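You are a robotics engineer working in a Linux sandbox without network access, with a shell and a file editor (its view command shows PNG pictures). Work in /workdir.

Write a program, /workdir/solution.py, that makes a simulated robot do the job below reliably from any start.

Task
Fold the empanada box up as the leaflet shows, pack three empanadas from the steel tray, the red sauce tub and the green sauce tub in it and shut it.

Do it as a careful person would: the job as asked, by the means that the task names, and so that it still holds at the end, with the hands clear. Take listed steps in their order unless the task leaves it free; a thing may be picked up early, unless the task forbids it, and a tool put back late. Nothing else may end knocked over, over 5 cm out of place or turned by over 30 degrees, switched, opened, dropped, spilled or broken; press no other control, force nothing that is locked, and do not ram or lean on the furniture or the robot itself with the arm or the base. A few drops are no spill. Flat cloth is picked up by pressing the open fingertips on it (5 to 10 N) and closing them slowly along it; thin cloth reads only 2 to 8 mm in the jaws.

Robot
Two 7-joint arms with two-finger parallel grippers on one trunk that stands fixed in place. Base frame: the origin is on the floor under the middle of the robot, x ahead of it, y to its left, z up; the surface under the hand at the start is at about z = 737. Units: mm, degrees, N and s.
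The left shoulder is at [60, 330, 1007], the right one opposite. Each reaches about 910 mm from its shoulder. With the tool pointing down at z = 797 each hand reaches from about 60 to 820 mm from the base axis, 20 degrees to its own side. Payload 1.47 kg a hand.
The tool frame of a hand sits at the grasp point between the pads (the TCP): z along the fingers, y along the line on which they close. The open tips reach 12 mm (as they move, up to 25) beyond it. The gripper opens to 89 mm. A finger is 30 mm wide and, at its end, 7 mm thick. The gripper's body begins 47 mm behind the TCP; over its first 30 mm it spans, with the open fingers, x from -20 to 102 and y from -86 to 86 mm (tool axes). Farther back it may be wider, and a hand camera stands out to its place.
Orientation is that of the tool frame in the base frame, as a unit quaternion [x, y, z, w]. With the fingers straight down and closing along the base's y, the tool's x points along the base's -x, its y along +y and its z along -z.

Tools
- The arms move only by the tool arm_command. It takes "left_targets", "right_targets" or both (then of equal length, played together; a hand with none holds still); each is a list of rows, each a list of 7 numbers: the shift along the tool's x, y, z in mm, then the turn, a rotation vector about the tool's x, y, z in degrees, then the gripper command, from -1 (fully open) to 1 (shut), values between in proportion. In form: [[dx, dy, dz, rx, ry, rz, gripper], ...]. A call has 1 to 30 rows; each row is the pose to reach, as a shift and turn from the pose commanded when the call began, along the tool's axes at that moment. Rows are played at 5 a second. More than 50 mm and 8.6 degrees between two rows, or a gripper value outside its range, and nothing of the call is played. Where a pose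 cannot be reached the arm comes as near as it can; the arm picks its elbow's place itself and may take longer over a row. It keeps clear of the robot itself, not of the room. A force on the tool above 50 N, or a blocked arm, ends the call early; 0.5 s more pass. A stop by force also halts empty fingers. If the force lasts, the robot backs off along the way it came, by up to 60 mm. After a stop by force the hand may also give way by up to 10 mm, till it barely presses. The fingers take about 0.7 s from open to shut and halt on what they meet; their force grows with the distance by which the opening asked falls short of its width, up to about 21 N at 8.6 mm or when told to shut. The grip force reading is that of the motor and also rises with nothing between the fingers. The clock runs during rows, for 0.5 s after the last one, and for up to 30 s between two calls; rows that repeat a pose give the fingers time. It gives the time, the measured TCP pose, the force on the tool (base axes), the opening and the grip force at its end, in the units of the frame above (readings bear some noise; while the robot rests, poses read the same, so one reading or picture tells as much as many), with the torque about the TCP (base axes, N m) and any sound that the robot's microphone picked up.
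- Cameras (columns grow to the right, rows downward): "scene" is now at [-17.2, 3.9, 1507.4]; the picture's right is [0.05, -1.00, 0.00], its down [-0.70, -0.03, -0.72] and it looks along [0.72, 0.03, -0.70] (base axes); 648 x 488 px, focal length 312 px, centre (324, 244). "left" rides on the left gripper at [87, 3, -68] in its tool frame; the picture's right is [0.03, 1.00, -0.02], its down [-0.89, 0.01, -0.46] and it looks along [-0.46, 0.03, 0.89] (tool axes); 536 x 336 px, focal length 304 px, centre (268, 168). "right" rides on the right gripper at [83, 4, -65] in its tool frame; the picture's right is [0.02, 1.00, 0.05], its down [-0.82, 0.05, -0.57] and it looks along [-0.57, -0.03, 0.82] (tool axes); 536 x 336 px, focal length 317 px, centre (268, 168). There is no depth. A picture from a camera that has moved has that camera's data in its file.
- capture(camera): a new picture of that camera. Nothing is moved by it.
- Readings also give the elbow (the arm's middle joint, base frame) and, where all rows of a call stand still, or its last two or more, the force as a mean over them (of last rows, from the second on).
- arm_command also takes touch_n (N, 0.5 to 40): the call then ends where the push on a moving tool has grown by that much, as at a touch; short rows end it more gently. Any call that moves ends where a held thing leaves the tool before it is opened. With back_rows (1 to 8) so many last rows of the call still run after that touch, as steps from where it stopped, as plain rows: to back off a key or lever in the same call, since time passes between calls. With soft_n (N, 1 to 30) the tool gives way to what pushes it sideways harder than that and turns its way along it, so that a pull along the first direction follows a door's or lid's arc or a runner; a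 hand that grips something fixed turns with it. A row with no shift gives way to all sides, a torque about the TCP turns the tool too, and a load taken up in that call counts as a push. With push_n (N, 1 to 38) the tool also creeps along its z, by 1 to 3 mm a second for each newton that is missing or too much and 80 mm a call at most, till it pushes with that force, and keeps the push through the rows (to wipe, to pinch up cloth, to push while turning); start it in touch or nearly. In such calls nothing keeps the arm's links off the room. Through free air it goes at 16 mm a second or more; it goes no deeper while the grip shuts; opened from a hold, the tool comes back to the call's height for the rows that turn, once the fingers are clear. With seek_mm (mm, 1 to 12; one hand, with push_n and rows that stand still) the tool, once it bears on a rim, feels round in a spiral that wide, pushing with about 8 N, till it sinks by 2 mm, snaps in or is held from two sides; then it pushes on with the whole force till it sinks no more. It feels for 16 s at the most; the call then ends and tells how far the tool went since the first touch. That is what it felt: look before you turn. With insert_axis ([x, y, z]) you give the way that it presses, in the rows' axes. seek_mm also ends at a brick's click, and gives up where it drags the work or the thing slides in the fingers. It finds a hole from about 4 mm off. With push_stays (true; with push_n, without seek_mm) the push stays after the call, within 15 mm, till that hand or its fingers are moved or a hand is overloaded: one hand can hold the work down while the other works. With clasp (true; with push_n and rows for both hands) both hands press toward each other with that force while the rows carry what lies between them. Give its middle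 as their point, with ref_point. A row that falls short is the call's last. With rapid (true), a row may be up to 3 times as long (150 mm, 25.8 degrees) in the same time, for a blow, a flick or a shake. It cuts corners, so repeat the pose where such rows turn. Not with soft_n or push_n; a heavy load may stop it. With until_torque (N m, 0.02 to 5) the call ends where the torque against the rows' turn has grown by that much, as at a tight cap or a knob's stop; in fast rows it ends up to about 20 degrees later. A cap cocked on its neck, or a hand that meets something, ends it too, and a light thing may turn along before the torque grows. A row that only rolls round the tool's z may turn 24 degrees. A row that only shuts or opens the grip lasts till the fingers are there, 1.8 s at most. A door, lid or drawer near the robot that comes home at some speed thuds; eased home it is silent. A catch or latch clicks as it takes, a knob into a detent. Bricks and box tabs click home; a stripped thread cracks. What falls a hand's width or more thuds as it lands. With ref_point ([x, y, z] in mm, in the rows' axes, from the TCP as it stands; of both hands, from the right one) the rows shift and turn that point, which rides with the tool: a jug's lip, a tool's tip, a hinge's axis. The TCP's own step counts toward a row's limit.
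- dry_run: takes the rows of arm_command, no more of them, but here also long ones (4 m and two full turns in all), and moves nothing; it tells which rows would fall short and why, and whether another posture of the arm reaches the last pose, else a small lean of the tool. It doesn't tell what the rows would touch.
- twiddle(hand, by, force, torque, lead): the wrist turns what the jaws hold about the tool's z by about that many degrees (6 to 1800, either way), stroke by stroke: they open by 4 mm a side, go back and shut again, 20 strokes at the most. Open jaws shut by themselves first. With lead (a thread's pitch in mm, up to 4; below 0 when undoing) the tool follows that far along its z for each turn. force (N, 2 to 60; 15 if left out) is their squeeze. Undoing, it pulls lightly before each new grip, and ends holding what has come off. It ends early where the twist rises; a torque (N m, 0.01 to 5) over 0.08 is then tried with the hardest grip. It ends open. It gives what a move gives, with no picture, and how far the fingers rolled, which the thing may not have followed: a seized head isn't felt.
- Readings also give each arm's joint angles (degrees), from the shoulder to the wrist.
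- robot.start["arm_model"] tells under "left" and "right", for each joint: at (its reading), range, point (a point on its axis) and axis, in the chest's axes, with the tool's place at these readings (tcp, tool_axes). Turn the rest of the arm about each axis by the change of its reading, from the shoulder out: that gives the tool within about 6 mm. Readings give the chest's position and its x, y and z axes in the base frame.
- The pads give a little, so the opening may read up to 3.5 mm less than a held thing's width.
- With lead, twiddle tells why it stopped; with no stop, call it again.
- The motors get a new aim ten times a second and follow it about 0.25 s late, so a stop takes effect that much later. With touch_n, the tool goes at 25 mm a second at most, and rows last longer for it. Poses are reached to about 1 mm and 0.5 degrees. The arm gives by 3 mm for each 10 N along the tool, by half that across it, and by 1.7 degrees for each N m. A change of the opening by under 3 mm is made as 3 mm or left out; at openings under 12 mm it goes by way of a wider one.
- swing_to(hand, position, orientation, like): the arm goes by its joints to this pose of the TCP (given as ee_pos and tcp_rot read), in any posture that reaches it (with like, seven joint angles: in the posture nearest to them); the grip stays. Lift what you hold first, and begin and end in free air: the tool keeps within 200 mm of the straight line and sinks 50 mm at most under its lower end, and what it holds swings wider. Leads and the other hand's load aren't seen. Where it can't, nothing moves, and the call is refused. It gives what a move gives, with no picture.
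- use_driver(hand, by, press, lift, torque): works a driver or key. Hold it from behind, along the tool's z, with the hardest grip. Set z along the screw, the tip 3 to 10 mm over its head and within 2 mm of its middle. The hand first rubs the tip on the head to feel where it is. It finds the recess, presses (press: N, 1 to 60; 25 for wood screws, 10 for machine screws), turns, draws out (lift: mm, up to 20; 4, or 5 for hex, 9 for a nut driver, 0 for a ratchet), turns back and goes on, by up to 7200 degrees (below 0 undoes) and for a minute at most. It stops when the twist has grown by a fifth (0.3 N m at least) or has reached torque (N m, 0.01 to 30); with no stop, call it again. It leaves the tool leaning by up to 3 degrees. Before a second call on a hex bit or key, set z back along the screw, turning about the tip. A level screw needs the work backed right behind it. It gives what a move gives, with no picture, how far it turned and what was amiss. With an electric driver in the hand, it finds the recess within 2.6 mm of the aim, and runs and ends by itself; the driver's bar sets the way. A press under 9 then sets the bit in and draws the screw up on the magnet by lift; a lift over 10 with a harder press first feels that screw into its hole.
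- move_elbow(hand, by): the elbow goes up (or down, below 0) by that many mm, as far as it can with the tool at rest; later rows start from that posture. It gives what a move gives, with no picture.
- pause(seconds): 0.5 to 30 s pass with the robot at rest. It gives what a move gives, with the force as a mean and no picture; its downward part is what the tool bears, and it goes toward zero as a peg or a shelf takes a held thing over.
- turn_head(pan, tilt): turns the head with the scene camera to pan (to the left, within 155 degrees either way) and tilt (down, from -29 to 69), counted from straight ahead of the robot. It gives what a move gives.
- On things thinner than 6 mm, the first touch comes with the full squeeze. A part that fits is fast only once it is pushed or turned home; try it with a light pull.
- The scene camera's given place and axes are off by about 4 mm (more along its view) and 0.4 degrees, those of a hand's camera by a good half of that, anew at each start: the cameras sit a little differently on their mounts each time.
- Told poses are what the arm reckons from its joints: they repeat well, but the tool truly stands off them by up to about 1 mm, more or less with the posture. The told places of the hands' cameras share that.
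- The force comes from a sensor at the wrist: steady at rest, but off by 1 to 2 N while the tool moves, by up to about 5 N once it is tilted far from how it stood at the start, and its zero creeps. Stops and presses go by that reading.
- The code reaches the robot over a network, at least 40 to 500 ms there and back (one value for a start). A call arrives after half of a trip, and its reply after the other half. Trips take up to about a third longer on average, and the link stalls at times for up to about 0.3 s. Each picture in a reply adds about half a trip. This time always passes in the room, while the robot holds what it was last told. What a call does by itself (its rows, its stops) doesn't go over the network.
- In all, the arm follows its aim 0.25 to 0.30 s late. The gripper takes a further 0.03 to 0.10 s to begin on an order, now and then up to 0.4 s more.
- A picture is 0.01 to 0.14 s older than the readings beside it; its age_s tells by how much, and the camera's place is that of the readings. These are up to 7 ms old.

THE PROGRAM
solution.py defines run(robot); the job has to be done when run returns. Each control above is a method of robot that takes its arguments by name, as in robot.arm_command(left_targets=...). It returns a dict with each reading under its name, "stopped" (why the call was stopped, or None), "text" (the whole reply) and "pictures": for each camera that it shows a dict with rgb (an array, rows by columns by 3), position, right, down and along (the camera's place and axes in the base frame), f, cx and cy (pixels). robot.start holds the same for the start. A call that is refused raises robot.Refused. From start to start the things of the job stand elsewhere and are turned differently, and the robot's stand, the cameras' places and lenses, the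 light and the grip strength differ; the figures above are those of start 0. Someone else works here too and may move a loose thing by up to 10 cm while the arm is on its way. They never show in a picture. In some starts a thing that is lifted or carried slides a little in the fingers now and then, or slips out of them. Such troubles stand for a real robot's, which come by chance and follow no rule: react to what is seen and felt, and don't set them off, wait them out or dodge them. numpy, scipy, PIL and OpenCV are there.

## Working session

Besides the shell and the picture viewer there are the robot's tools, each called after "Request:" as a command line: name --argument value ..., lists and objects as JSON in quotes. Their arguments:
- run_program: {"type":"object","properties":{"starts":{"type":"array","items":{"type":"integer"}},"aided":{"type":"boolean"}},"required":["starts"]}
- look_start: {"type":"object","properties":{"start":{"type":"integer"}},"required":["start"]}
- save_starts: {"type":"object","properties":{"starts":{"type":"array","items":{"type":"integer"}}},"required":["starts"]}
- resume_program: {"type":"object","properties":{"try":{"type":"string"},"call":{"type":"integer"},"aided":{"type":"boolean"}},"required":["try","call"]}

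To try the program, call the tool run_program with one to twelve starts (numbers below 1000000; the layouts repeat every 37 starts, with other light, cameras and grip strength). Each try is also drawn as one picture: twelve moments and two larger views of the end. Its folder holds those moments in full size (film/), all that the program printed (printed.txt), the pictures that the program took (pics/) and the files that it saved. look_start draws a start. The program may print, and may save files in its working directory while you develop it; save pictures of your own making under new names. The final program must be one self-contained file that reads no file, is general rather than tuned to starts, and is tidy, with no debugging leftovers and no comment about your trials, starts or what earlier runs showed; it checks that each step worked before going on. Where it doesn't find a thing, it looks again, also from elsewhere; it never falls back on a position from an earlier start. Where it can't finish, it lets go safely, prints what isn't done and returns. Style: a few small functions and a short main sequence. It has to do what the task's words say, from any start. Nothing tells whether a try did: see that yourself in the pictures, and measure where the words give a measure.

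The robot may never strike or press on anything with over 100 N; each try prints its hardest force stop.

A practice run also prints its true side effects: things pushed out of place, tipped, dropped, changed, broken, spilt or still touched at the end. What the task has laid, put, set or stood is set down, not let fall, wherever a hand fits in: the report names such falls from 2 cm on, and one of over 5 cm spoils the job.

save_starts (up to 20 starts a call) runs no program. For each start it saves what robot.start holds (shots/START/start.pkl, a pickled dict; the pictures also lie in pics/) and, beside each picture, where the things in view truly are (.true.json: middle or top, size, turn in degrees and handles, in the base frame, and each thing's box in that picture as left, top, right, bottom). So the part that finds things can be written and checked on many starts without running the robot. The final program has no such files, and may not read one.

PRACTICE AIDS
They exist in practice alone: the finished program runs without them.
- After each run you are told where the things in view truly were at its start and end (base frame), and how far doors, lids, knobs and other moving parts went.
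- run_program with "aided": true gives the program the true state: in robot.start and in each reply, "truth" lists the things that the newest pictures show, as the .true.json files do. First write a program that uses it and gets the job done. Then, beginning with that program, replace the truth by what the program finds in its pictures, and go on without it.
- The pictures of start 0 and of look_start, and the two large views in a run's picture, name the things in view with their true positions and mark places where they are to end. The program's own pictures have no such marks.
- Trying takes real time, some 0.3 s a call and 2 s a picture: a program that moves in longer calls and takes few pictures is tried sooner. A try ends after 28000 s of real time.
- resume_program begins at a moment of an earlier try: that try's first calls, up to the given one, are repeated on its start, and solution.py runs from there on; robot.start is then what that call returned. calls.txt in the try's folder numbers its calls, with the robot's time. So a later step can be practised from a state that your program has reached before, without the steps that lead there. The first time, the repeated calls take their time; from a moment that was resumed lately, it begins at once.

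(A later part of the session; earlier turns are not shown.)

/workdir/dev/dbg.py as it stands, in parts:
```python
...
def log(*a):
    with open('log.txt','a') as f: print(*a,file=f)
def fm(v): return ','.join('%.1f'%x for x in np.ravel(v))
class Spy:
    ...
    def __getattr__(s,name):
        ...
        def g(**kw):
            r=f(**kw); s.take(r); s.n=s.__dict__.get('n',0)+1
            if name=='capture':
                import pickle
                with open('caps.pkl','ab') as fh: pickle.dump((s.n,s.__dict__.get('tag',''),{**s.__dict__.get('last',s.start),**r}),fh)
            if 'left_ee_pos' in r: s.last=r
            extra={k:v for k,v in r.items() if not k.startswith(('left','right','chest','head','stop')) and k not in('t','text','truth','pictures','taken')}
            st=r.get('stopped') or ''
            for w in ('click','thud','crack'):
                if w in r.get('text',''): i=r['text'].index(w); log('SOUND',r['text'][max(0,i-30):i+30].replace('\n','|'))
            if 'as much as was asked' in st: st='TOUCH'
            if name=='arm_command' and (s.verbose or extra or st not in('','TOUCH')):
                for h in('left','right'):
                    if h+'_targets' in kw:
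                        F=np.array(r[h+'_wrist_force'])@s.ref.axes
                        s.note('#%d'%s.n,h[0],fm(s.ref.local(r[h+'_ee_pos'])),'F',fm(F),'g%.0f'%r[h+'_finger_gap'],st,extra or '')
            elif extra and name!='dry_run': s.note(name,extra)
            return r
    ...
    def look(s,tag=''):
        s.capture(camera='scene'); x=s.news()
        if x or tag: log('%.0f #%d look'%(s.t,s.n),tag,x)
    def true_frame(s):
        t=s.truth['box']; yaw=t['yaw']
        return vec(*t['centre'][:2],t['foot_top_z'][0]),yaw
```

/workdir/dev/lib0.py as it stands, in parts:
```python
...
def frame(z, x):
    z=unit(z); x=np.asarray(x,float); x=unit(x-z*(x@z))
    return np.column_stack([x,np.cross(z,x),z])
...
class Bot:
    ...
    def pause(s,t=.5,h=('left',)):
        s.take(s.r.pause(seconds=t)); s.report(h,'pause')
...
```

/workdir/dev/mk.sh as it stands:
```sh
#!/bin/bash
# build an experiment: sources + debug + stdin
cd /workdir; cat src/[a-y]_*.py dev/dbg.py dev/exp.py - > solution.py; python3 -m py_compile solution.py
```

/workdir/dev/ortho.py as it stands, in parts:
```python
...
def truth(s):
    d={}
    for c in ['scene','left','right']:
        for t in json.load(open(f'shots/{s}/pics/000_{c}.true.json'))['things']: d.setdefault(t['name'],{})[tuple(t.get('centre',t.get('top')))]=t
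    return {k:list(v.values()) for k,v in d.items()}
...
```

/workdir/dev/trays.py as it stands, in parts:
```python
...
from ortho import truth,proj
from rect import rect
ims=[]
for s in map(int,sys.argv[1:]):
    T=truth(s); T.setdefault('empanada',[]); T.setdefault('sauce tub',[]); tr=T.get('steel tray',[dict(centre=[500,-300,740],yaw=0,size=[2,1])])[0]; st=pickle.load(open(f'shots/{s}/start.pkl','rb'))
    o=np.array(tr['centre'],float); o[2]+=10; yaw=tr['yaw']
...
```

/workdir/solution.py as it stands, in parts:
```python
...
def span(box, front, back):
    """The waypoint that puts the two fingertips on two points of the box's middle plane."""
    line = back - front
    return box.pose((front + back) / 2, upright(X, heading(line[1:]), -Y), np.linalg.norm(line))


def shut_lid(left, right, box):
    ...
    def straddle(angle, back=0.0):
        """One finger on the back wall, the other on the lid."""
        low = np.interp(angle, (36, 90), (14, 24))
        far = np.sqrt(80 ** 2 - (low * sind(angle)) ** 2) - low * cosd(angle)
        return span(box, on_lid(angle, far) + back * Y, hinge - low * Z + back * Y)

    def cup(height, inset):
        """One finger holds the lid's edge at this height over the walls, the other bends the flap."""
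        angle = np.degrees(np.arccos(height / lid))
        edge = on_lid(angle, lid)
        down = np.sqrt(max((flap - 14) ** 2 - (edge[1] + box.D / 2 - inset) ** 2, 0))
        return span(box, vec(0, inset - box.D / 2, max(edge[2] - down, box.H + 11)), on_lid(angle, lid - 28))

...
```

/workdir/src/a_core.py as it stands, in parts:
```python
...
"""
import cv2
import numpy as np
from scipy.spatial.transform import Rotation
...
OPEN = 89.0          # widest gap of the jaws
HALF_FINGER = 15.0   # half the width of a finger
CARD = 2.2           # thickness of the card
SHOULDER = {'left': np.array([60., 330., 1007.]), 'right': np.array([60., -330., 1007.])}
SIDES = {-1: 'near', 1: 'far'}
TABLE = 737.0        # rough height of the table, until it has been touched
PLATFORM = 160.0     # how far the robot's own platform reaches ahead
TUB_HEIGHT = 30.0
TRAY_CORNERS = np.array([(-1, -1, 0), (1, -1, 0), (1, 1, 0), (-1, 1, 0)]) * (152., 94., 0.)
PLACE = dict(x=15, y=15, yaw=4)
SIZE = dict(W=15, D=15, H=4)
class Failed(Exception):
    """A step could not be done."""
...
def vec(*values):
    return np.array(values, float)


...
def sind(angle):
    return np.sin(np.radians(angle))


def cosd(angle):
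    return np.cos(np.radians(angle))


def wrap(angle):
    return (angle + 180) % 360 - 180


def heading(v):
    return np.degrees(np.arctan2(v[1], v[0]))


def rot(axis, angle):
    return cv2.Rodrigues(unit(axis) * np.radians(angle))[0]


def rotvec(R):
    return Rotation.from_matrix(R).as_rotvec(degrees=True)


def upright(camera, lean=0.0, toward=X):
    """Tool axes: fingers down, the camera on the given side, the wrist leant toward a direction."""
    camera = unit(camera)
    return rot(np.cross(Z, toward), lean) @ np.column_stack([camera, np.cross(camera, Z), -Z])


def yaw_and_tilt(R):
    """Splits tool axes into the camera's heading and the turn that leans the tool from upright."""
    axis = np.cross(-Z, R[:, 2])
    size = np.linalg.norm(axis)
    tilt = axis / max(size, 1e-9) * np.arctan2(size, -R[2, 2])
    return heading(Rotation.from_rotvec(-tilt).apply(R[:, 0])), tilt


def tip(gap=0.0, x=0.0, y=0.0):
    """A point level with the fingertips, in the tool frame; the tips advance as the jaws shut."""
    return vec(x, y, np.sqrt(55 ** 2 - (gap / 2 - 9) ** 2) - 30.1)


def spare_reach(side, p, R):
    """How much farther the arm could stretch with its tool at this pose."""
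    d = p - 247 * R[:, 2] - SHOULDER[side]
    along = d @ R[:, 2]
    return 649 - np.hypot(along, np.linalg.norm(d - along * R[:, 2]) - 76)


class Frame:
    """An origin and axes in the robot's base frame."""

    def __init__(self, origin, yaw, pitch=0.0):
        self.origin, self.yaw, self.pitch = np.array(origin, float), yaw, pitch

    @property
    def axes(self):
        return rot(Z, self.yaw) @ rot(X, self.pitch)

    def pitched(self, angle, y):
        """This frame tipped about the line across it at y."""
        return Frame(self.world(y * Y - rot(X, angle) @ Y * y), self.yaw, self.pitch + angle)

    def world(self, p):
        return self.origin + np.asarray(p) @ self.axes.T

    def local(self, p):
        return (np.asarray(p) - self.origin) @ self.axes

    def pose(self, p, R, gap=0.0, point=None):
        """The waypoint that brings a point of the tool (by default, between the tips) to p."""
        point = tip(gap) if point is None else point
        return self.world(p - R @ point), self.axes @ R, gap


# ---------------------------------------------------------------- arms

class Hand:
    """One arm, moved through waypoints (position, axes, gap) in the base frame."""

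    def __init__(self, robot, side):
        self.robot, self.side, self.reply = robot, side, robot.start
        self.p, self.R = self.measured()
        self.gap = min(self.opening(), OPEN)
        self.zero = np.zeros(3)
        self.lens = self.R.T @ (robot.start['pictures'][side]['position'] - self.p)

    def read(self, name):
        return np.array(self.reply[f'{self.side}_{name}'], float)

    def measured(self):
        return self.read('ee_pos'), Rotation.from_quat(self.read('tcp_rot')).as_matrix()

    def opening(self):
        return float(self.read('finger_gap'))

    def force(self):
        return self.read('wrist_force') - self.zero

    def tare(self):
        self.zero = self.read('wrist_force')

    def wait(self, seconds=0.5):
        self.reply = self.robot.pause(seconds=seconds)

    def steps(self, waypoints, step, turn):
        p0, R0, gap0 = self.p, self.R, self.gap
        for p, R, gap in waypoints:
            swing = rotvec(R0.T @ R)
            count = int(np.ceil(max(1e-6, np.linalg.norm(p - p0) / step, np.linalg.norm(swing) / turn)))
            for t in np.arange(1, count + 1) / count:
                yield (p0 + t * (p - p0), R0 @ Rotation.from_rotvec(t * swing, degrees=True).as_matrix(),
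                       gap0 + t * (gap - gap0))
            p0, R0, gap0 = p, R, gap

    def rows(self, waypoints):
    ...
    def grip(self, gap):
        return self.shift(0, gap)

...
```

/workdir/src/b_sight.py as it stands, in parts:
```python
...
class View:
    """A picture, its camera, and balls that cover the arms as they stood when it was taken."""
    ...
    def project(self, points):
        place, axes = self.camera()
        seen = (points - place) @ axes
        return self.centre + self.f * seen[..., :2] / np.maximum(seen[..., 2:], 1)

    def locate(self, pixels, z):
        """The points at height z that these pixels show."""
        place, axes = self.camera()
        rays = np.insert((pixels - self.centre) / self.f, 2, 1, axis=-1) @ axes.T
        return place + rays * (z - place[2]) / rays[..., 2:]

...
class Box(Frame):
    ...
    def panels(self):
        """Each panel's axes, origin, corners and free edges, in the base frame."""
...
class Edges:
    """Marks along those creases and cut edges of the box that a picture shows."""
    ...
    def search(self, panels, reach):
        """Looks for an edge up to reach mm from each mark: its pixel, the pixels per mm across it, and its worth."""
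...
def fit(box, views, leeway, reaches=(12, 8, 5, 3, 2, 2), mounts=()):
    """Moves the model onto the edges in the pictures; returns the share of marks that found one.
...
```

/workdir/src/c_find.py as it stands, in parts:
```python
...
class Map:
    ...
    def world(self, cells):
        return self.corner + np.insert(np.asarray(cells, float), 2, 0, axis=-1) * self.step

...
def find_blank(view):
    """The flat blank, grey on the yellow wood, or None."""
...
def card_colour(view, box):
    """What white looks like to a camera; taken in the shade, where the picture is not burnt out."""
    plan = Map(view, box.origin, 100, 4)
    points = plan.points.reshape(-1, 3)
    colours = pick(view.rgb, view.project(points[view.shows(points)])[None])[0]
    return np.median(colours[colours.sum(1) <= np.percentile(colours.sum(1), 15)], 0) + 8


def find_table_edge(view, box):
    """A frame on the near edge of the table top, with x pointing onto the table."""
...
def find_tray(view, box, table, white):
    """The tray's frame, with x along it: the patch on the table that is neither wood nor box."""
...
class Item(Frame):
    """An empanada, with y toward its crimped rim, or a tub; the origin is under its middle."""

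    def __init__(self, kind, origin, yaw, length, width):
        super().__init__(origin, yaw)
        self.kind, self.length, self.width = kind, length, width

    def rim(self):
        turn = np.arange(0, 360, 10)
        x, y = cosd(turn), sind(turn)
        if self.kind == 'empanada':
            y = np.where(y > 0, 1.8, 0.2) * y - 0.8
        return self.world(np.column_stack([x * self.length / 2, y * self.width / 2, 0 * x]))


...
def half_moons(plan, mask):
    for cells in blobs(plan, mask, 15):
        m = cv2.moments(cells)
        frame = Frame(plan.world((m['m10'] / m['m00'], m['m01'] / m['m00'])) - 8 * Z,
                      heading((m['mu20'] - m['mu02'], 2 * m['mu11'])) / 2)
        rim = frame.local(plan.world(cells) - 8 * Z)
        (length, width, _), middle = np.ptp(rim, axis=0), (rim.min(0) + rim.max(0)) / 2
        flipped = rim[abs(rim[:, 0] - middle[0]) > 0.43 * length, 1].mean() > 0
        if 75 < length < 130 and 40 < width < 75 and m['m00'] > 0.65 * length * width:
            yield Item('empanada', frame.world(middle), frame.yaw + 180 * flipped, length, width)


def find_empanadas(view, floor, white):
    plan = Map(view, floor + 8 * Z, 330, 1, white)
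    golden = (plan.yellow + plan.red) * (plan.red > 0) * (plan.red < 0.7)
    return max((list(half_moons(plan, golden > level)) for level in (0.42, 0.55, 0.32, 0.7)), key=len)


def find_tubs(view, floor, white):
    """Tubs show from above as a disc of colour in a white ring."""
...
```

View /workdir/pics/a.png

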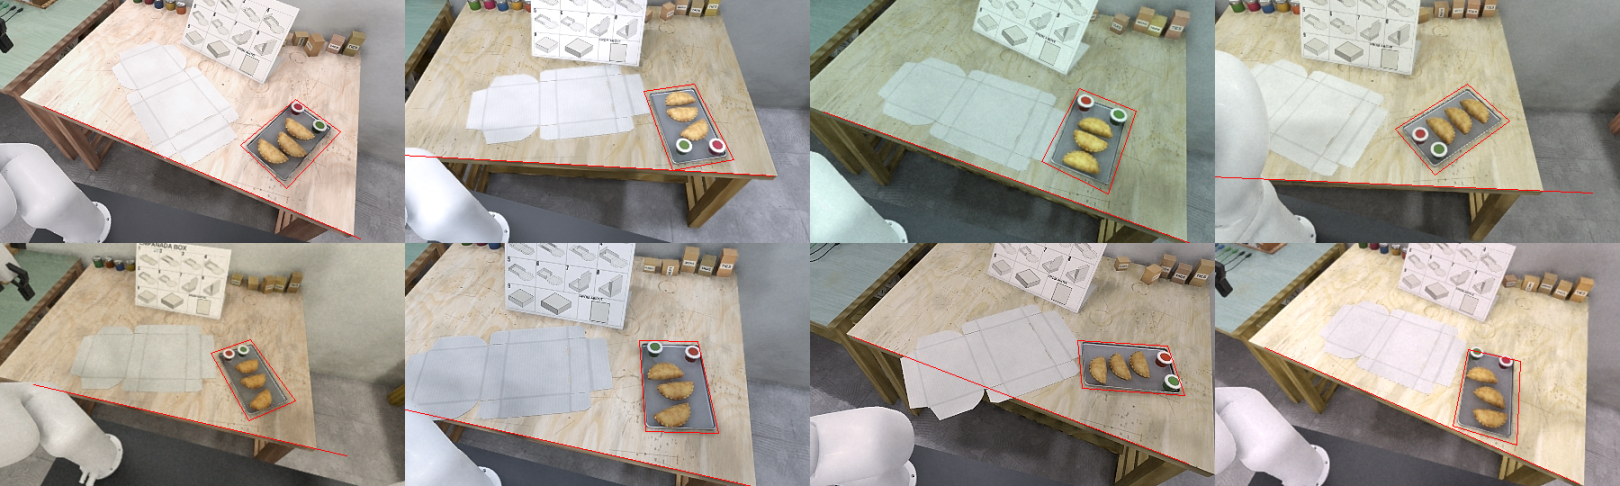

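```bash
cd /workdir && cp -r src /tmp/src_old && python3 - <<'E'
s=open('src/a_core.py').read()
s=s.replace("import cv2\n","import re\n\nimport cv2\n")
i=s.index('def spare_reach'); j=s.index('class Frame')
s=s[:i]+s[j:]
i=s.index('# ---------------------------------------------------------------- arms')
s=s[:i]+'''# ---------------------------------------------------------------- arms

class Hand:
    """One arm, moved through waypoints (position, axes, gap) in the base frame."""

    def __init__(self, robot, side):
        self.robot, self.side, self.reply = robot, side, robot.start
        self.p, self.R = self.measured()
        self.gap, self.holds = min(self.opening(), OPEN), None
        camera = robot.start['pictures'][side]
        self.lens = self.R.T @ (camera['position'] - self.p)
        self.squint = np.degrees(np.arccos(self.R[:, 2] @ camera['along']))

    def read(self, name):
        return np.array(self.reply[f'{self.side}_{name}'], float)

    def measured(self):
        return self.read('ee_pos'), Rotation.from_quat(self.read('tcp_rot')).as_matrix()

    def opening(self):
        return float(self.read('finger_gap'))

    def steps(self, waypoints, step, turn):
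        p0, R0, gap0 = self.p, self.R, self.gap
        for p, R, gap in waypoints:
            swing = rotvec(R0.T @ R)
            count = int(np.ceil(max(1e-6, np.linalg.norm(p - p0) / step, np.linalg.norm(swing) / turn)))
            for t in np.arange(1, count + 1) / count:
                yield (p0 + t * (p - p0), R0 @ Rotation.from_rotvec(t * swing, degrees=True).as_matrix(),
                       gap0 + t * (gap - gap0))
            p0, R0, gap0 = p, R, gap

    def rows(self, waypoints):
        return {f'{self.side}_targets': [
            [*(self.R.T @ (p - self.p)).tolist(), *rotvec(self.R.T @ R).tolist(),
             float(np.clip(1 - 2 * gap / OPEN, -1, 1))] for p, R, gap in waypoints]}

    def arrive(self, reply, waypoint, pushed):
        """Notes where a call has left the hand; returns why it is not at the waypoint, or None."""
        self.reply = reply
        self.p, self.R, self.gap = waypoint
        p, R = self.measured()
        why = reply['stopped']
        if not pushed and (np.linalg.norm(p - self.p) > 15 or np.linalg.norm(rotvec(R.T @ self.R)) > 6):
            why = why or 'it fell short'
        if why or pushed:
            self.p, self.R = p, R
        return why

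    def move(self, *waypoints, step=40.0, turn=8.0, **options):
        """Plays the waypoints; with touch_n, tells whether a touch ended the move."""
        todo = list(self.steps(waypoints, step, turn))
        while todo:
            part = todo[:20]
            why = self.arrive(self.robot.arm_command(**self.rows(part), **options), part[-1], 'push_n' in options)
            if not why:
                todo = todo[20:]
            elif 'left the tool' in why and not self.holds:
                row = re.search(r'row (\\d+)', why)
                todo = todo[max(1, int(row[1]) - 1) if row else 19:]
            elif 'touch_n' in options and 'as much as was asked' in why:
                return True
            else:
                raise Failed(f'the {self.side} hand could not go on: {why}')
        return False

    def shift(self, by, gap=None, **options):
        return self.move((self.p + by, self.R, self.gap if gap is None else gap), **options)

    def pinch(self, panel, thickest=4.0):
        """Shuts the jaws on a panel and makes sure that it is between them."""
        self.shift(0, 0)
        if not 0.3 < self.opening() < thickest:
            raise Failed(f'the {self.side} hand did not get hold of the {panel}')
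        self.holds = panel

    def release(self, by=30.0, back=70.0):
        """Opens the jaws and draws the fingers straight back."""
        self.holds = None
        self.shift(0, min(self.opening() + by, OPEN))
        self.shift(-back * self.R[:, 2], step=14)

    def wrist_roll(self, p, R):
        """How far the wrist is from the middle of its range at this pose."""
        return wrap(yaw_and_tilt(R)[0] - heading(p - 247 * R[:, 2] - SHOULDER[self.side]))

    def travel(self, waypoint, height):
        """Goes up to the height, over and down to the waypoint, rolling the way that the wrist allows."""
        p, R, gap = waypoint
        ends = []
        for q, axes in ((self.p, self.R), (p, R)):
            (yaw, tilt), roll = yaw_and_tilt(axes), self.wrist_roll(q, axes)
            ends.append(np.r_[q[:2], max(q[2], height), wrap(yaw - roll) + roll, tilt])
        route = [(e[:3], Rotation.from_rotvec(e[4:]).as_matrix() @ upright(rot(Z, e[3]) @ X), gap)
                 for e in np.linspace(*ends, 2 + int(abs(ends[1][3] - ends[0][3]) // 64))]
        route[0] = (*route[0][:2], self.gap)
        self.move(*route)
        self.p, self.R = self.measured()
        self.move(waypoint, step=30)

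    def hover(self, point, distance, turn=0.0):
        """Brings the camera straight above a point, with the jaws open and out of its way."""
        side = rot(Z, heading(point - SHOULDER[self.side]) + turn) @ X
        R = upright(side, self.squint - 6, -side)
        p = point + distance * Z - R @ self.lens
        self.travel((p, R, OPEN), p[2])

    def park(self):
        """Goes aside, out of the head camera's view of the table."""
        p = SHOULDER[self.side] * vec(1, 1.8, 1) + vec(260, 0, 110)
        self.travel((p, upright(X), OPEN), p[2])

    def unwind(self):
        """Takes a posture in which all joints are far from their stops."""
        self.p, self.R = SHOULDER[self.side] + vec(370, 0, 90), upright(X)
        self.reply = self.robot.swing_to(
            hand=self.side, position=self.p.tolist(), orientation=Rotation.from_matrix(self.R).as_quat().tolist(),
            like=[-105, 38, 130, 115, -27, 92, 30])

    def touch_down(self, depth, force=3.0):
        """Sinks until it touches something."""
        if not self.shift(-depth * Z, step=2.5, touch_n=force):
            raise Failed(f'the {self.side} hand felt nothing under it')

    def press(self, force, slide=0):
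        """Pushes straight down with this force, which stays on while the other hand works."""
        way = [(self.p + slide * t, self.R, self.gap) for t in np.arange(1, 9) / 8]
        self.move(*way, push_n=force, push_stays=True, insert_axis=(-self.R[2]).tolist())


class Rig:
    """The two hands and the three cameras, with what has been learned about the cameras."""

    def __init__(self, robot):
        self.robot = robot
        self.hands = self.left, self.right = Hand(robot, 'left'), Hand(robot, 'right')
        self.error = {name: np.zeros(6) for name in ('scene', 'left', 'right')}
        self.white = {}

    def view(self, name):
        picture = self.robot.capture(camera=name)['pictures'][name]
        return View(picture, name, self.error[name], {hand.side: hand.reply for hand in self.hands})

    def slide(self, left_way, right_way, force):
        """Plays two lists of closely spaced waypoints side by side, both hands pressing down."""
        for k in range(0, len(left_way), 20):
            ways = left_way[k:k + 20], right_way[k:k + 20]
            reply = self.robot.arm_command(**self.left.rows(ways[0]), **self.right.rows(ways[1]),
                                           push_n=force, insert_axis=(-self.left.R[2]).tolist())
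            if any([hand.arrive(reply, way[-1], True) for hand, way in zip(self.hands, ways)]):
                return

    def let_go(self):
        """Frees both hands; food that is still held is set down first."""
        for hand in (self.right, self.left):
            with suppress(Failed, self.robot.Refused):
                if hand.holds in FOOD and hand.opening() > hand.gap + 0.8:
                    hand.touch_down(hand.p[2] - TABLE, 2)
            with suppress(Failed, self.robot.Refused):
                hand.release(10)


'''
s=s.replace("import re\n","import re\nfrom contextlib import suppress\n")
s=s.replace("TUB_HEIGHT = 30.0\n","TUB_HEIGHT = 30.0\nFOOD = ('empanada', 'empanada', 'empanada', 'red tub', 'green tub')\n")
open('src/a_core.py','w').write(s)

s=open('src/b_sight.py').read()
s+='''def swing(box, views, name, angles):
    """Sets a crease to the angle at which the pictures show most of the box's edges."""
    scores = []
    for box.angle[name] in angles:
        edges = [Edges(box, view) for view in views]
        scores.append(sum((e.search(box.panels(), 3)[2] - 0.6 * e.seen).sum() for e in edges))
    box.angle[name] = float(angles[np.argmax(scores)])


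'''
open('src/b_sight.py','w').write(s)

s=open('src/c_find.py').read()
s=s.replace("            yield Item('empanada', frame.world(middle), frame.yaw + 180 * flipped, length, width)",
"            yield Item('empanada', frame.world(middle + (1.3 if flipped else -1.3) * Y), frame.yaw + 180 * flipped, length, width - 1.3)")
s+='''# ---------------------------------------------------------------- looking

def look_for_blank(rig):
    """The blank and the head camera's picture of it."""
    for hand in rig.hands:
        hand.park()
    for pan, tilt in ((14, 52), (30, 48), (-5, 56)):
        rig.robot.turn_head(pan=pan, tilt=tilt)
        view = rig.view('scene')
        box = find_blank(view)
        if box:
            return box, view
    raise Failed('the blank was not found')


def measure_blank(rig):
    """Measures the blank from several sides, which also shows how the cameras sit on their mounts."""
    for _ in range(3):
        box, scene = look_for_blank(rig)
        views = [scene]
        for hand, spots in ((rig.right, ((-60, 340, 0), (-100, 230, -50), (-100, 230, 50))),
                            (rig.left, ((130, 360, 0), (60, 300, -70), (0, 260, 70)))):
            for y, distance, turn in spots:
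                with suppress(Failed):
                    hand.hover(box.world(y * Y), distance, turn)
                views.append(rig.view(hand.side))
            rig.right.park()
        corner = tip(0, -HALF_FINGER)
        rig.left.travel(box.pose(vec(0, box.D, 30), upright(-Y, 20, Y), 0, corner), TABLE + 120)
        rig.left.touch_down(55)
        box.origin = scene.locate(scene.project(box.origin), (rig.left.p + rig.left.R @ corner)[2] - CARD)
        fit(box, [scene], dict(PLACE, **SIZE))
        if fit(box, views, dict(PLACE, **SIZE), mounts=list(rig.error.values())) > 0.85:
            rig.white = {view.name: card_colour(view, box) for view in (scene, views[1], views[4])}
            return box, scene
        for error in rig.error.values():
            error[:] = 0
    raise Failed('the pictures of the blank did not agree')


def survey(rig, hand, box, y=0.0, distance=310, creases=()):
    """Finds the box again from above its point at y, and measures its creases, above all the named ones."""
    with suppress(Failed):
        hand.hover(box.world(vec(20, y, 0)), distance)
    views = [rig.view(hand.side), rig.view('scene')]
    fit(box, views, PLACE, (25, 18, 12, 8, 5))
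    bent = {name: 10 if name in creases else 3 for name, angle in box.angle.items() if angle and name not in ('top', 'inner')}
    return fit(box, views, dict(PLACE, **bent))


'''
open('src/c_find.py','w').write(s)
E
cat > src/d_fold.py <<'E'
# ---------------------------------------------------------------- moving and holding the box

def drag_flat(rig, box, *goals):
    """Slides the flat blank through the goal frames under one fingertip of each hand."""
    for hand, y, away in ((rig.left, box.D + box.H, Y), (rig.right, -box.D / 2 - box.H / 2, -Y)):
        hand.travel(box.pose(vec(0, y, 12), upright(-away, 20, away), 0, tip(0, -HALF_FINGER)), box.origin[2] + 90)
        hand.touch_down(20)
    places = [np.r_[box.origin, box.yaw]] * 4
    for goal in goals:
        way = np.r_[goal.origin, goal.yaw] - places[-1]
        places += list(places[-1] + np.linspace(0, way, 2 + int(max(np.linalg.norm(way[:3]) / 6, abs(way[3]) / 1.2)))[1:])
    rig.slide(*[[Frame(place[:3], place[3]).pose(box.local(hand.p), box.axes.T @ hand.R, 0, 0 * Z) for place in places]
                for hand in rig.hands], 7)
    box.origin, box.yaw = goals[-1].origin.copy(), goals[-1].yaw
    for hand in rig.hands:
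        hand.shift(8 * Z, step=4)


def clear_of_tray(table, tray, box, ahead):
    """How far along the table's edge the box must stay, if it reaches this far ahead of its middle."""
    rim = table.local(tray.world(np.linspace(TRAY_CORNERS, np.roll(TRAY_CORNERS, 1, 0), 30).reshape(-1, 3)))
    return rim[rim[:, 0] < box.W + 2 * box.H + 20, 1].max(initial=-300) + ahead + 20


def bring_to_edge(rig, box, table, tray):
    """Lays the blank along the table's edge, so that a finger can get under its near side."""
    along = max(clear_of_tray(table, tray, box, box.D / 2 + 2 * box.H + 7), table.local(vec(420, 190, 0))[1])
    room = table.world(vec(0, along - 60, 0))[0] - PLATFORM
    overhang = np.clip(room - 30, 14, 22)
    goal = Frame(table.world(vec(box.W / 2 + box.H - overhang, along, 0)), table.yaw)
    for _ in range(5):
        x, y, _ = table.local(box.origin)
        hook = -table.local(box.world(vec(-box.W / 2 - box.H, 30 - box.D / 2, 0)))[0]
        if abs(hook - overhang) < 6 and abs(box.yaw - table.yaw) < 3.5 and -15 < y - along < 30:
            return
        if y < along - 15:
            drag_flat(rig, box, Frame(table.world(vec(x, along, 0)), box.yaw), goal)
        else:
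            drag_flat(rig, box, Frame(goal.world((y - along) * Y), goal.yaw), goal)
        survey(rig, rig.right, box, -40)
    raise Failed("the blank did not come to the table's edge")


def pin(hand, box):
    """Holds the blank down by its base with the shut fingers."""
    hand.travel(box.pose(vec(10, box.D / 2 - 40, 12), upright(X, 15, Y)), box.origin[2] + 100)
    hand.touch_down(20)
    hand.press(30)
    for _ in range(4):
        force = hand.read('wrist_force')
        if np.linalg.norm(force[:2]) < 4 and force[2] > 22:
            break
        hand.press(30, 0.55 * force * vec(1, 1, 0))


def side_hold(box):
    """Where and how the left hand grips the near side."""
    return vec(-box.W / 2, 40, 18), upright(Y, 8, Y)


def front_hold(box):
    """Where and how the right hand grips the rolled front wall."""
    return vec(0, 2.5 - box.D / 2, 14), upright(X)


def hold_side(left, box):
    if not left.holds:
        left.travel(box.pose(*side_hold(box), 50, tip()), box.origin[2] + 115)
        left.pinch('near side')


def hold_front(right, box):
    if not right.holds:
        right.travel(box.pose(*front_hold(box), 40, tip()), box.origin[2] + 115)
        right.pinch('front wall', 8)


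def tip_back(left, box, start, end):
    """Tips the blank, held by its near side, about the lid's crease."""
    left.move(*[box.pitched(-angle, box.D / 2 + box.H).pose(*side_hold(box)) for angle in np.linspace(start, end, 11)])


# ---------------------------------------------------------------- the leaflet's steps

def fold_near_side(rig, box, overbend):
    """The left hand pins the base; one pad of the right hand lifts the overhanging side and lays it over."""
    right, R, gap = rig.right, rot(X, 20) @ upright(Y, 18, -X), 70
    pin(rig.left, box)
    survey(rig, right, box, -90)

    def pad(angle, bite=12):
        along, inward = rot(Y, angle) @ -X, rot(Y, angle) @ Z
        p = along * (box.H - 3) + bite * (R[:, 2] if R[:, 2] @ inward < 0 else -along)
        return box.pose(vec(-box.W / 2, 30 - box.D / 2, 0) + p, R, gap, tip(gap, 0, -gap / 2))

    start = max(box.angle['near side'] - 30, 0)
    p = pad(start, 2)[0]
    right.travel((p + 25 * Z, box.axes @ R, gap), box.origin[2] + 120)
    right.shift(-25 * Z, step=8)
    right.move(pad(start), step=3)
    right.move(*[pad(angle) for angle in np.r_[start:40:3, np.linspace(max(start, 40), overbend, 15)]])
    right.dwell()
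    right.move(*[pad(angle) for angle in np.linspace(overbend, 55, 12)])
    right.shift(80 * Z)
    rig.left.shift(30 * Z, step=10)


def roll_panel(hand, frame, crease, axis, spot, R, start, overbend):
    """Pinches a panel at a spot, rolls it about its crease, waits for the crease to set and lets go."""
    def holding(angle, gap=0.0):
        return frame.pose(crease + rot(axis, angle) @ spot, rot(axis, angle) @ R, gap, tip())

    hand.move(holding(start, hand.gap), step=15)
    hand.pinch('panel')
    hand.move(*[holding(angle) for angle in np.linspace(start, overbend, 30)])
    hand.dwell()
    hand.move(*[holding(angle) for angle in np.linspace(overbend, 0.62 * overbend, 12)])
    hand.release()


def approach(hand, frame, crease, axis, spot, R, start, height):
    """Brings the open jaws in line with a panel, just short of it."""
    turn = rot(axis, start)
    hand.travel(frame.pose(crease + turn @ (spot - 60 * R[:, 2]), turn @ R, 56), height)


def fold_far_side(rig, box, overbend):
    """With the blank tipped up, the right hand takes the far side by its front ear and rolls it over."""
    hinge = (box.pitched(-21, box.D / 2 + box.H), vec(box.W / 2, 0, 1), -Y,
             vec(box.H - 16, -box.D / 2 - 25, 0), upright(X, 90, -Y), box.angle['far side'])
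    approach(rig.right, *hinge, box.origin[2] + 190)
    hold_side(rig.left, box)
    tip_back(rig.left, box, 0, 21)
    roll_panel(rig.right, *hinge, overbend + 4)
    tip_back(rig.left, box, 21, 0)


def fold_ear(rig, box, overbend, side, end):
    """One finger sweeps the ear inward while the other backs the side wall."""
    if end < 0:
        hold_side(rig.left, box)
        hand, R = rig.right, upright(Y, 35, -Y)
    else:
        hold_front(rig.right, box)
        hand, R = rig.left, upright(Y, 5, Y)
    corner = vec(side * box.W / 2, end * (box.D / 2 - CARD), box.H - 26)

    def finger(angle):
        inward = 44 * sind(angle) + 1
        gap = max(inward + 2, 13)
        return box.pose(corner + vec(-side * inward, end * 44 * cosd(angle), 0), R, gap,
                        tip(gap, -end * HALF_FINGER, -side * gap / 2))

    hand.travel(finger(-55), box.origin[2] + 130)
    hand.move(*[finger(angle) for angle in np.r_[-55, np.linspace(45, overbend, 14)]], step=9)
    hand.dwell()
    hand.move(*[finger(angle) for angle in np.linspace(overbend, 60, 8)])
    hand.shift(70 * Z, step=20)


def roll_front(rig, box, _):
    """Raises the front wall with the back of a finger, rolls it over the ears and pinches it home."""
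    right, H, crease = rig.right, box.H, vec(0, -box.D / 2, 0)

    def pusher(y, z, lean, gap):
        return box.pose(crease + vec(0, y, z), upright(X, lean, -Y), gap, tip(gap, 0, -gap / 2 - 7))

    def backer(z, lean, gap):
        return box.pose(crease + vec(0, -1, z), upright(X, lean, -Y), gap, tip(gap, 0, gap / 2))

    right.travel(pusher(-2 * H - 15, 56, 45, 0), box.origin[2] + 160)
    hold_side(rig.left, box)
    tip_back(rig.left, box, 0, 15)
    right.move(pusher(-2 * H + 24, 56, 45, 0), step=10)
    tip_back(rig.left, box, 15, 0)
    r = 2 * H - 12
    way = [pusher(-r * cosd(a), r * sind(a), np.interp(a, (50, 90), (45, 25)), np.interp(a, (50, 90), (0, 42)))
           for a in np.arange(42, 91, 6)]
    way += [pusher(3 + (H - 19) * cosd(a), H + 2 + (H - 19) * sind(a), 25, 42) for a in np.arange(75, -1, -15)]
    way += [backer(H - 24, 20, 40), backer(H - 28, 12, 38), backer(H - 32, 5, 34), backer(14, 0, 26), backer(14, 0, 13)]
    right.move(*way, step=8)
    right.move(box.pose(*front_hold(box)))
    right.pinch('front wall', 8)
    rig.left.release()
    box.angle.update(front=90.0, top=85.0)


def raise_back(rig, box, _):
    """Tips the box forward, gets a finger under the lid and pushes the back wall upright."""
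    left, H, length = rig.left, box.H, box.D + 2 * box.H - 13

    def pusher(y, z):
        return box.pose(vec(0, box.D / 2 + y, z), upright(X, 45, Y), 0, tip(0, 0, 7))

    tipped = [box.pitched(angle, -box.D / 2).pose(*front_hold(box)) for angle in np.linspace(0, 25, 11)]
    way = [pusher(r * cosd(a), r * sind(a)) for a in np.arange(19, 80, 5)
           for r in [length - np.interp(a, (45, 80), (18, 50))]] + [pusher(20, 2 * H), pusher(-3, H - 8)]
    left.travel(pusher(length + 25, length * sind(18)), box.origin[2] + 260)
    hold_front(rig.right, box)
    rig.right.move(*tipped)
    left.move(way[0], step=10)
    rig.right.move(*tipped[::-1])
    left.move(*way, step=12)
    left.dwell()
    left.move(*way[:1:-1], step=15)
    left.shift(box.axes @ vec(0, 50, 0))
    box.angle['lid'] = 15.0


def lid_frame(box):
    """Origin on the lid's crease, y along the lid, z out of its inner face."""
    return Frame(box.panels()['lid'][1], box.yaw, box.angle['back'] + box.angle['lid'])


def fold_wing(rig, box, overbend, side):
    """Takes a wing by its front end and rolls it over onto the lid."""
    hinge = (lid_frame(box), vec(side * (box.W / 2 - 4), box.D - 42, 0), -side * Y, side * (box.H - 20) * X,
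             rot(Z, 30 * (side < 0)) @ upright(X, 90, Y), box.angle[f'{SIDES[side]} wing'])
    hold_front(rig.right, box)
    approach(rig.left, *hinge, box.origin[2] + 300)
    roll_panel(rig.left, *hinge, overbend + 5)


def fold_flap(rig, box, overbend):
    """Takes the flap by its edge and folds it in; it must stay springy, to hold the lid shut."""
    hinge = lid_frame(box), (box.D - 7) * Y, X, (box.H - 30) * Y, upright(X, 90, Y), box.angle['flap']
    hold_front(rig.right, box)
    approach(rig.left, *hinge, box.origin[2] + 300)
    roll_panel(rig.left, *hinge, overbend + 3)


def fold(rig, box, name, aim, action, *args):
    """Bends a crease past its aim until it springs back to it, looking after each go."""
    at_back = name in ('inner', 'flap') or 'back' in name or 'wing' in name
    hand, y, distance = (rig.left, 60, 340) if at_back else (rig.right, -70, 310)
    if name in ('back', 'flap') or 'wing' in name:
        y, distance = box.D, 440
    overbend = aim / 0.6
    action(rig, box, overbend, *args)
    box.angle[name] = float(aim)
    survey(rig, hand, box, y, distance, (name, 'lid', 'back', 'flap'))


def fold_box(rig, box):
    fold(rig, box, 'near side', 86, fold_near_side)
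    fold(rig, box, 'far side', 88, fold_far_side)
    for side in (1, -1):
        fold(rig, box, f'{SIDES[side]} front ear', 82, fold_ear, side, -1)
    fold(rig, box, 'inner', 95, roll_front)
    for side in (1, -1):
        fold(rig, box, f'{SIDES[side]} back ear', 90, fold_ear, side, 1)
    fold(rig, box, 'back', 30, raise_back)
    for side in (1, -1):
        fold(rig, box, f'{SIDES[side]} wing', 90, fold_wing, side)
    fold(rig, box, 'flap', 55, fold_flap)


E
cat > src/e_pack.py <<'E'
# ---------------------------------------------------------------- packing

def bring_to_tray(rig, box, table, tray):
    """Draws the box toward the tray by its front wall, into easy reach of the right hand."""
    rig.left.park()
    hold_front(rig.right, box)
    along = max(clear_of_tray(table, tray, box, box.D / 2 + 30), table.local(vec(420, 90, 0))[1])
    box.origin = box.origin + min(along - table.local(box.origin)[1], 0) * table.axes @ Y
    rig.right.move(box.pose(*front_hold(box)), step=10)
    rig.right.release()


def food_under(rig, spot, distance):
    """The empanadas and tubs that the right hand's camera sees from above a spot."""
    with suppress(Failed):
        rig.right.hover(spot, distance)
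    view, white = rig.view('right'), rig.white['right']
    return [*find_empanadas(view, spot, white), *find_tubs(view, spot, white)]


def is_packed(box, item):
    return (abs(box.local(item.origin)[:2]) < vec(box.W, box.D) / 2 - 15).all()


def distance(a, b):
    return np.linalg.norm(a.origin[:2] - b.origin[:2])


def finger_room(item, others, tray):
    """The free way beyond an item's two gripping faces, toward its -y and its +y."""
    rims = [other.rim() for other in others if distance(other, item) > 25]
    if item.kind == 'empanada':
        rims += list(tray.world(0.8 * np.linspace(TRAY_CORNERS, np.roll(TRAY_CORNERS, 1, 0), 30)))
    x, y, _ = item.local(np.vstack([np.empty((0, 3)), *rims])).T
    return [max((way * y)[(abs(x) < 19) & (way * y > 0)].min(initial=80) - item.width / 2, 0) for way in (-1, 1)]


def choose(rig, box, tray, kind):
    """Finds the unpacked item of a kind that is easiest to grip, and the room beside it."""
    middle = tray.origin * vec(1, 1, 0) + (box.origin[2] + 4) * Z
    for offset in ((0, 0), (0, 150), (130, 0), (-130, 0), (0, -150)):
        items = [item for item in food_under(rig, middle + vec(*offset, 0), 350) if not is_packed(box, item)]
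        wanted = [item for item in items if item.kind == kind]
        if wanted:
            rough = max(wanted, key=lambda item: sum(finger_room(item, items, tray)))
            close = [item for item in food_under(rig, rough.origin, 220) if not is_packed(box, item)]
            others = close + [item for item in items if all(distance(item, seen) > 25 for seen in close)]
            for item in close:
                if item.kind == kind and distance(item, rough) < 25:
                    return item, others
    raise Failed(f'no {kind} was found')


def berth(box, item, packed):
    """Where an item is to lie: empanadas along the sides and the front, tubs in the room between them."""
    w, d, r = box.W / 2, box.D / 2, item.width / 2
    if item.kind == 'empanada':
        x, y = w - 16 - r, d - 8 - item.length / 2
        spots = [Frame(box.world(p), box.yaw + yaw) for p, yaw in
                 ((vec(x, y, CARD), 90), (vec(-x, y, CARD), -90), (vec(0, 21 + r - d, CARD), 0))]
        return max(spots, key=lambda spot: min([60] + [distance(spot, other) for other in packed]))
    spots = box.world([(x, y, CARD) for x in np.linspace(r + 30 - w, w - r - 30, 25)
                       for y in np.linspace(r + 18 - d, d - r - 7, 35)])
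    free = np.min([[-cv2.pointPolygonTest(other.rim()[:, :2].astype(np.float32), spot[:2], True) - r + 3
                    for spot in spots] for other in packed], 0)
    if item.kind != FOOD[-1]:
        apart = np.linalg.norm(spots[:, None] - spots, axis=2) - 2 * r
        free = np.minimum(free, np.minimum(apart, free).max(1))
    return Frame(spots[free.argmax()], box.yaw + 90)


def take(right, item, R, room):
    """Grips an item gently across its y; an empanada is first eased away from its neighbour."""
    tight = 1 if room[1] < room[0] else -1

    def jaws(near, far, z):
        """Pads this far beyond the item's tight and roomy faces, tips this high."""
        return item.pose(vec(0, tight * (near - far) / 2, z), R, item.width + near + far)

    way = [jaws(6, 6, 40), jaws(6, 6, 15)]
    draw = 0
    if item.kind == 'empanada':
        draw = max(min(18 - min(room), max(room) - 19), 0)
        first = np.clip((min(room) - 7) / 2, 0, 4)
        way = [jaws(first, draw + 4, z) for z in (40, 16)]
        if min(room) < 18:
            way += [jaws(-3 - draw, draw + 4, 13), jaws(10 - draw, draw + 4, 13)]
        way += [jaws(3.5 - draw, draw + 4, z) for z in (13, 3)]
    right.travel(way[0], item.origin[2] + 100)
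    if right.move(*way[1:], step=4, touch_n=3):
        raise Failed(f'a finger did not get down beside the {item.kind}')
    squeeze = 4 if item.kind == 'empanada' else 8
    right.move((right.p, right.R, item.width - squeeze), (right.p, right.R, item.width - squeeze))
    for _ in range(3):
        if right.read('grip_force') > 2.5 and right.opening() > right.gap + 1:
            right.holds = item.kind
            right.shift(35 * Z, step=9)
            return Frame(item.world(-tight * draw * Y), item.yaw)
        right.shift(0, right.gap - 3)
    raise Failed(f'the {item.kind} was not between the fingers')


def put(right, box, item, held, grip, goal):
    """Sets the held item down; an empanada rim first, so that the knuckles lean away from the wall."""
    lean = -15 if item.kind == 'empanada' else 0
    p, R, gap = goal.pitched(lean, item.width / 2).pose(*grip, right.gap, 0 * Z)
    right.travel((p + 36 * Z, R, gap), box.origin[2] + box.H + 10 + grip[0][2])
    right.touch_down(42, 2)
    right.release(6, 60)


def pack(rig, box, tray):
    """Brings over what the box still lacks, looking into it after each item."""
    for _ in range(len(FOOD) + 7):
        survey(rig, rig.right, box, 15, 330)
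        packed = [item for item in food_under(rig, box.world(vec(20, 15, CARD)), 328) if is_packed(box, item)]
        kinds = [item.kind for item in packed]
        lacking = [kind for kind in FOOD if kinds.count(kind) < FOOD.count(kind)]
        if not lacking:
            return
        try:
            item, others = choose(rig, box, tray, lacking[0])
            goal = berth(box, item, packed)
            ways = []
            for item.yaw in [item.yaw] if item.kind == 'empanada' else range(0, 360, 15):
                room = finger_room(item, others, tray)
                for R in (upright(X), upright(-X)):
                    roll = max(abs(rig.right.wrist_roll(*frame.pose(0, R)[:2])) for frame in (item, goal))
                    ways.append((min(*room, 25) - roll / 20, item.yaw, R, room))
            _, item.yaw, R, room = max(ways, key=lambda way: way[0])
            held = take(rig.right, item, R, room)
            put(rig.right, box, item, held, (held.local(rig.right.p - 35 * Z), R), goal)
        except Failed as trouble:
            print(f'Trying again: {trouble}')
            rig.let_go()
    raise Failed(f'the box still lacks: {", ".join(sorted(set(lacking)))}')


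# ---------------------------------------------------------------- shutting

def span(box, front, back):
    """The waypoint that puts the two fingertips on two points of the box's middle plane."""
    line = back - front
    return box.pose((front + back) / 2, upright(X, heading(line[1:]), -Y), np.linalg.norm(line))


def shut_lid(rig, box):
    """The left hand stands the back wall up and lowers the lid; the right hand tucks the flap in."""
    left, right = rig.hands
    hinge, lid, flap = vec(0, box.D / 2 + 1, box.H + 3), box.D - 6, box.H - 6

    def on_lid(angle, far):
        return hinge + rot(X, angle) @ Z * far

    def straddle(angle, back=0.0):
        """One finger on the back wall, the other on the lid."""
        low = np.interp(angle, (36, 90), (14, 24))
        far = np.sqrt(80 ** 2 - (low * sind(angle)) ** 2) - low * cosd(angle)
        return span(box, on_lid(angle, far) + back * Y, hinge - low * Z + back * Y)

    def cup(height, inset):
        """One finger holds the lid's edge at this height over the walls, the other bends the flap."""
        angle = np.degrees(np.arccos(height / lid))
        edge = on_lid(angle, lid)
        down = np.sqrt(max((flap - 14) ** 2 - (edge[1] + box.D / 2 - inset) ** 2, 0))
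        return span(box, vec(0, inset - box.D / 2, max(edge[2] - down, box.H + 11)), on_lid(angle, lid - 28))

    right.travel(box.pose(vec(0, -box.D / 2 - 2, box.H - 12), upright(X, 55, -Y), 0, tip(0, 0, -7)), box.origin[2] + 150)
    left.travel(straddle(36, box.D + 40), box.origin[2] + 320)
    left.move(straddle(36), step=14)
    left.move(*[straddle(angle) for angle in np.linspace(36, 72, 13)])
    right.shift(box.axes @ vec(0, -50, 0))
    right.travel(cup(flap + 35, -22), box.origin[2] + box.H + 130)
    right.move(*[cup(*at) for at in ((flap + 12, -14), (flap + 12, -8), (flap + 12, 2), (flap + 12, 16), (flap, 15),
                                     (flap - 15, 11), (15, 6), (10, -15), (-1, -15))], step=5, turn=4)
    right.dwell()
    right.shift(50 * Z, step=8)
    left.release(0)
    box.angle.update(back=88.0, lid=92.0, flap=88.0)


E
python3 - <<'E'
s=open('src/a_core.py').read()
s=s.replace('''    def pinch(self''','''    def dwell(self):
        """Holds still while a bent crease sets."""
        self.reply = self.robot.pause(seconds=7)

    def pinch(self''')
open('src/a_core.py','w').write(s)
E
cat > dev/exp.py <<'E'
NAMES={'left side':'near side','right side':'far side','left front ear':'near front ear','right front ear':'far front ear','left back ear':'near back ear','right back ear':'far back ear','front wall':'front','wall top':'top','inner wall':'inner','back wall':'back','lid':'lid','left lid wing':'near wing','right lid wing':'far wing','lid flap':'flap'}
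def short(n): return ''.join(w[0] for w in n.split()) if ' ' in n else n
import pickle,copy,traceback,builtins
def print(*a): log('PRINT',*a)
CHEAT=True
_survey=survey
def survey(rig,hand,box,*a,**k):
    r=rig.robot; before=copy.deepcopy(box.__dict__); r.truth={}; n0=r.__dict__.get('n',0)
    try: q=_survey(rig,hand,box,*a,**k)
    finally:
        with open('surveys.pkl','ab') as f: pickle.dump(dict(n0=n0,n=r.n,before=before,after=copy.deepcopy(box.__dict__),args=a,error=rig.error,white=rig.white,truth=r.truth,holds=[(h.holds,h.gap,h.lens,h.squint) for h in rig.hands]),f)
    o='%.0f #%d survey q%.2f'%(r.t,r.n,q or 0); T={NAMES[n]:t['now'] for n,t in r.truth.items() if n in NAMES}
    if 'box' in r.truth:
        p,yaw=r.true_frame(); d=box.local(p); o+=' at(%d,%d,%.0f) err(%.1f,%.1f,%.1f)'%(*p[:2],yaw,*d[:2],yaw-box.yaw)+(' TILT%s'%r.truth['box']['tilt'] if r.truth['box']['tilt'] else '')
        if CHEAT and np.linalg.norm(d[:2])>4: box.origin[:2]=p[:2]; box.yaw=yaw; o+=' CHEAT'
    for n,v in box.angle.items():
        t=T.get(n)
        if (len(a)>2 and n in a[2][:1]) or (t is not None and (abs(t-v)>4 or abs(t-r.seen.get(n+'.',0))>3)):
            o+=' %s=%.0f/%s'%(short(n),v,'?' if t is None else round(t))
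            if t is not None: r.seen[n+'.']=t
            if CHEAT and t is not None and abs(t-v)>8: box.angle[n]=t; o+='CHEAT'
    log(o); return q
_take=take
def take(right,item,R,room):
    r=right.robot; t=min(r.items,key=lambda i:np.linalg.norm(i['centre']-item.origin)) if r.items else None
    log('#%d take'%r.n,item.kind,'room',fm(room),t and 'err '+fm(item.local(t['centre'])[:2])+' w%.1f'%(item.width-t['size'][1]))
    x=_take(right,item,R,room); log('   grip %.1f/%.1f %.1fN'%(right.gap,right.opening(),right.read('grip_force'))); return x
_pinch=Hand.pinch
def pinch(s,*a):
    try: _pinch(s,*a)
    finally: s.robot.__dict__.setdefault('pinches',[]).append(round(s.opening(),1))
Hand.pinch=pinch
def run(robot):
    robot=Spy(robot); rig=None
    if not all(k in (robot.start.get('pictures') or {}) for k in SHOULDER):
        robot.start=dict(robot.pause(seconds=.5)); robot.start['pictures']={k:robot.capture(camera=k)['pictures'][k] for k in SHOULDER}
    try: rig=Rig(robot); main(robot,rig)
    except Exception as e:
        log('#%d FAIL'%robot.n,' > '.join('%s:%d'%(f.name,f.lineno) for f in traceback.extract_tb(e.__traceback__)[1:]),repr(e)[:260])
        for h in rig.hands: log(h.side,h.p.round(),'J',h.read('joint angles').round(),'F',h.read('wrist_force')); robot.capture(camera=h.side)
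        robot.look('end')
    log('pinches',robot.__dict__.get('pinches'))
E
python3 - <<'E'
s=open('dev/dbg.py').read()
s=s.replace("elif extra and name!='dry_run'","elif extra and name not in('dry_run','capture')").replace(",st,extra or '')",",st[:110],extra or '')")
open('dev/dbg.py','w').write(s)
E
cat > dev/full.py <<'E'
def main(robot,rig):
    for hand in rig.hands: hand.unwind()
    box,scene=measure_blank(rig); robot.ref=box
    table=find_table_edge(scene,box); tray=find_tray(scene,box,table,rig.white['scene'])
    log('box %.1f %.1f %.1f z%.1f'%(box.W,box.D,box.H,box.origin[2]),'table',table.origin[0],round(table.yaw,1),'tray',fm(tray.origin),tray.yaw)
    bring_to_edge(rig,box,table,tray)
    fold_box(rig,box)
    bring_to_tray(rig,box,table,tray)
    pack(rig,box,tray)
    shut_lid(rig,box)
    survey(rig,rig.right,box,0,330,('lid',))
E
dev/mk.sh < dev/full.py
```

```text
(no output)
```

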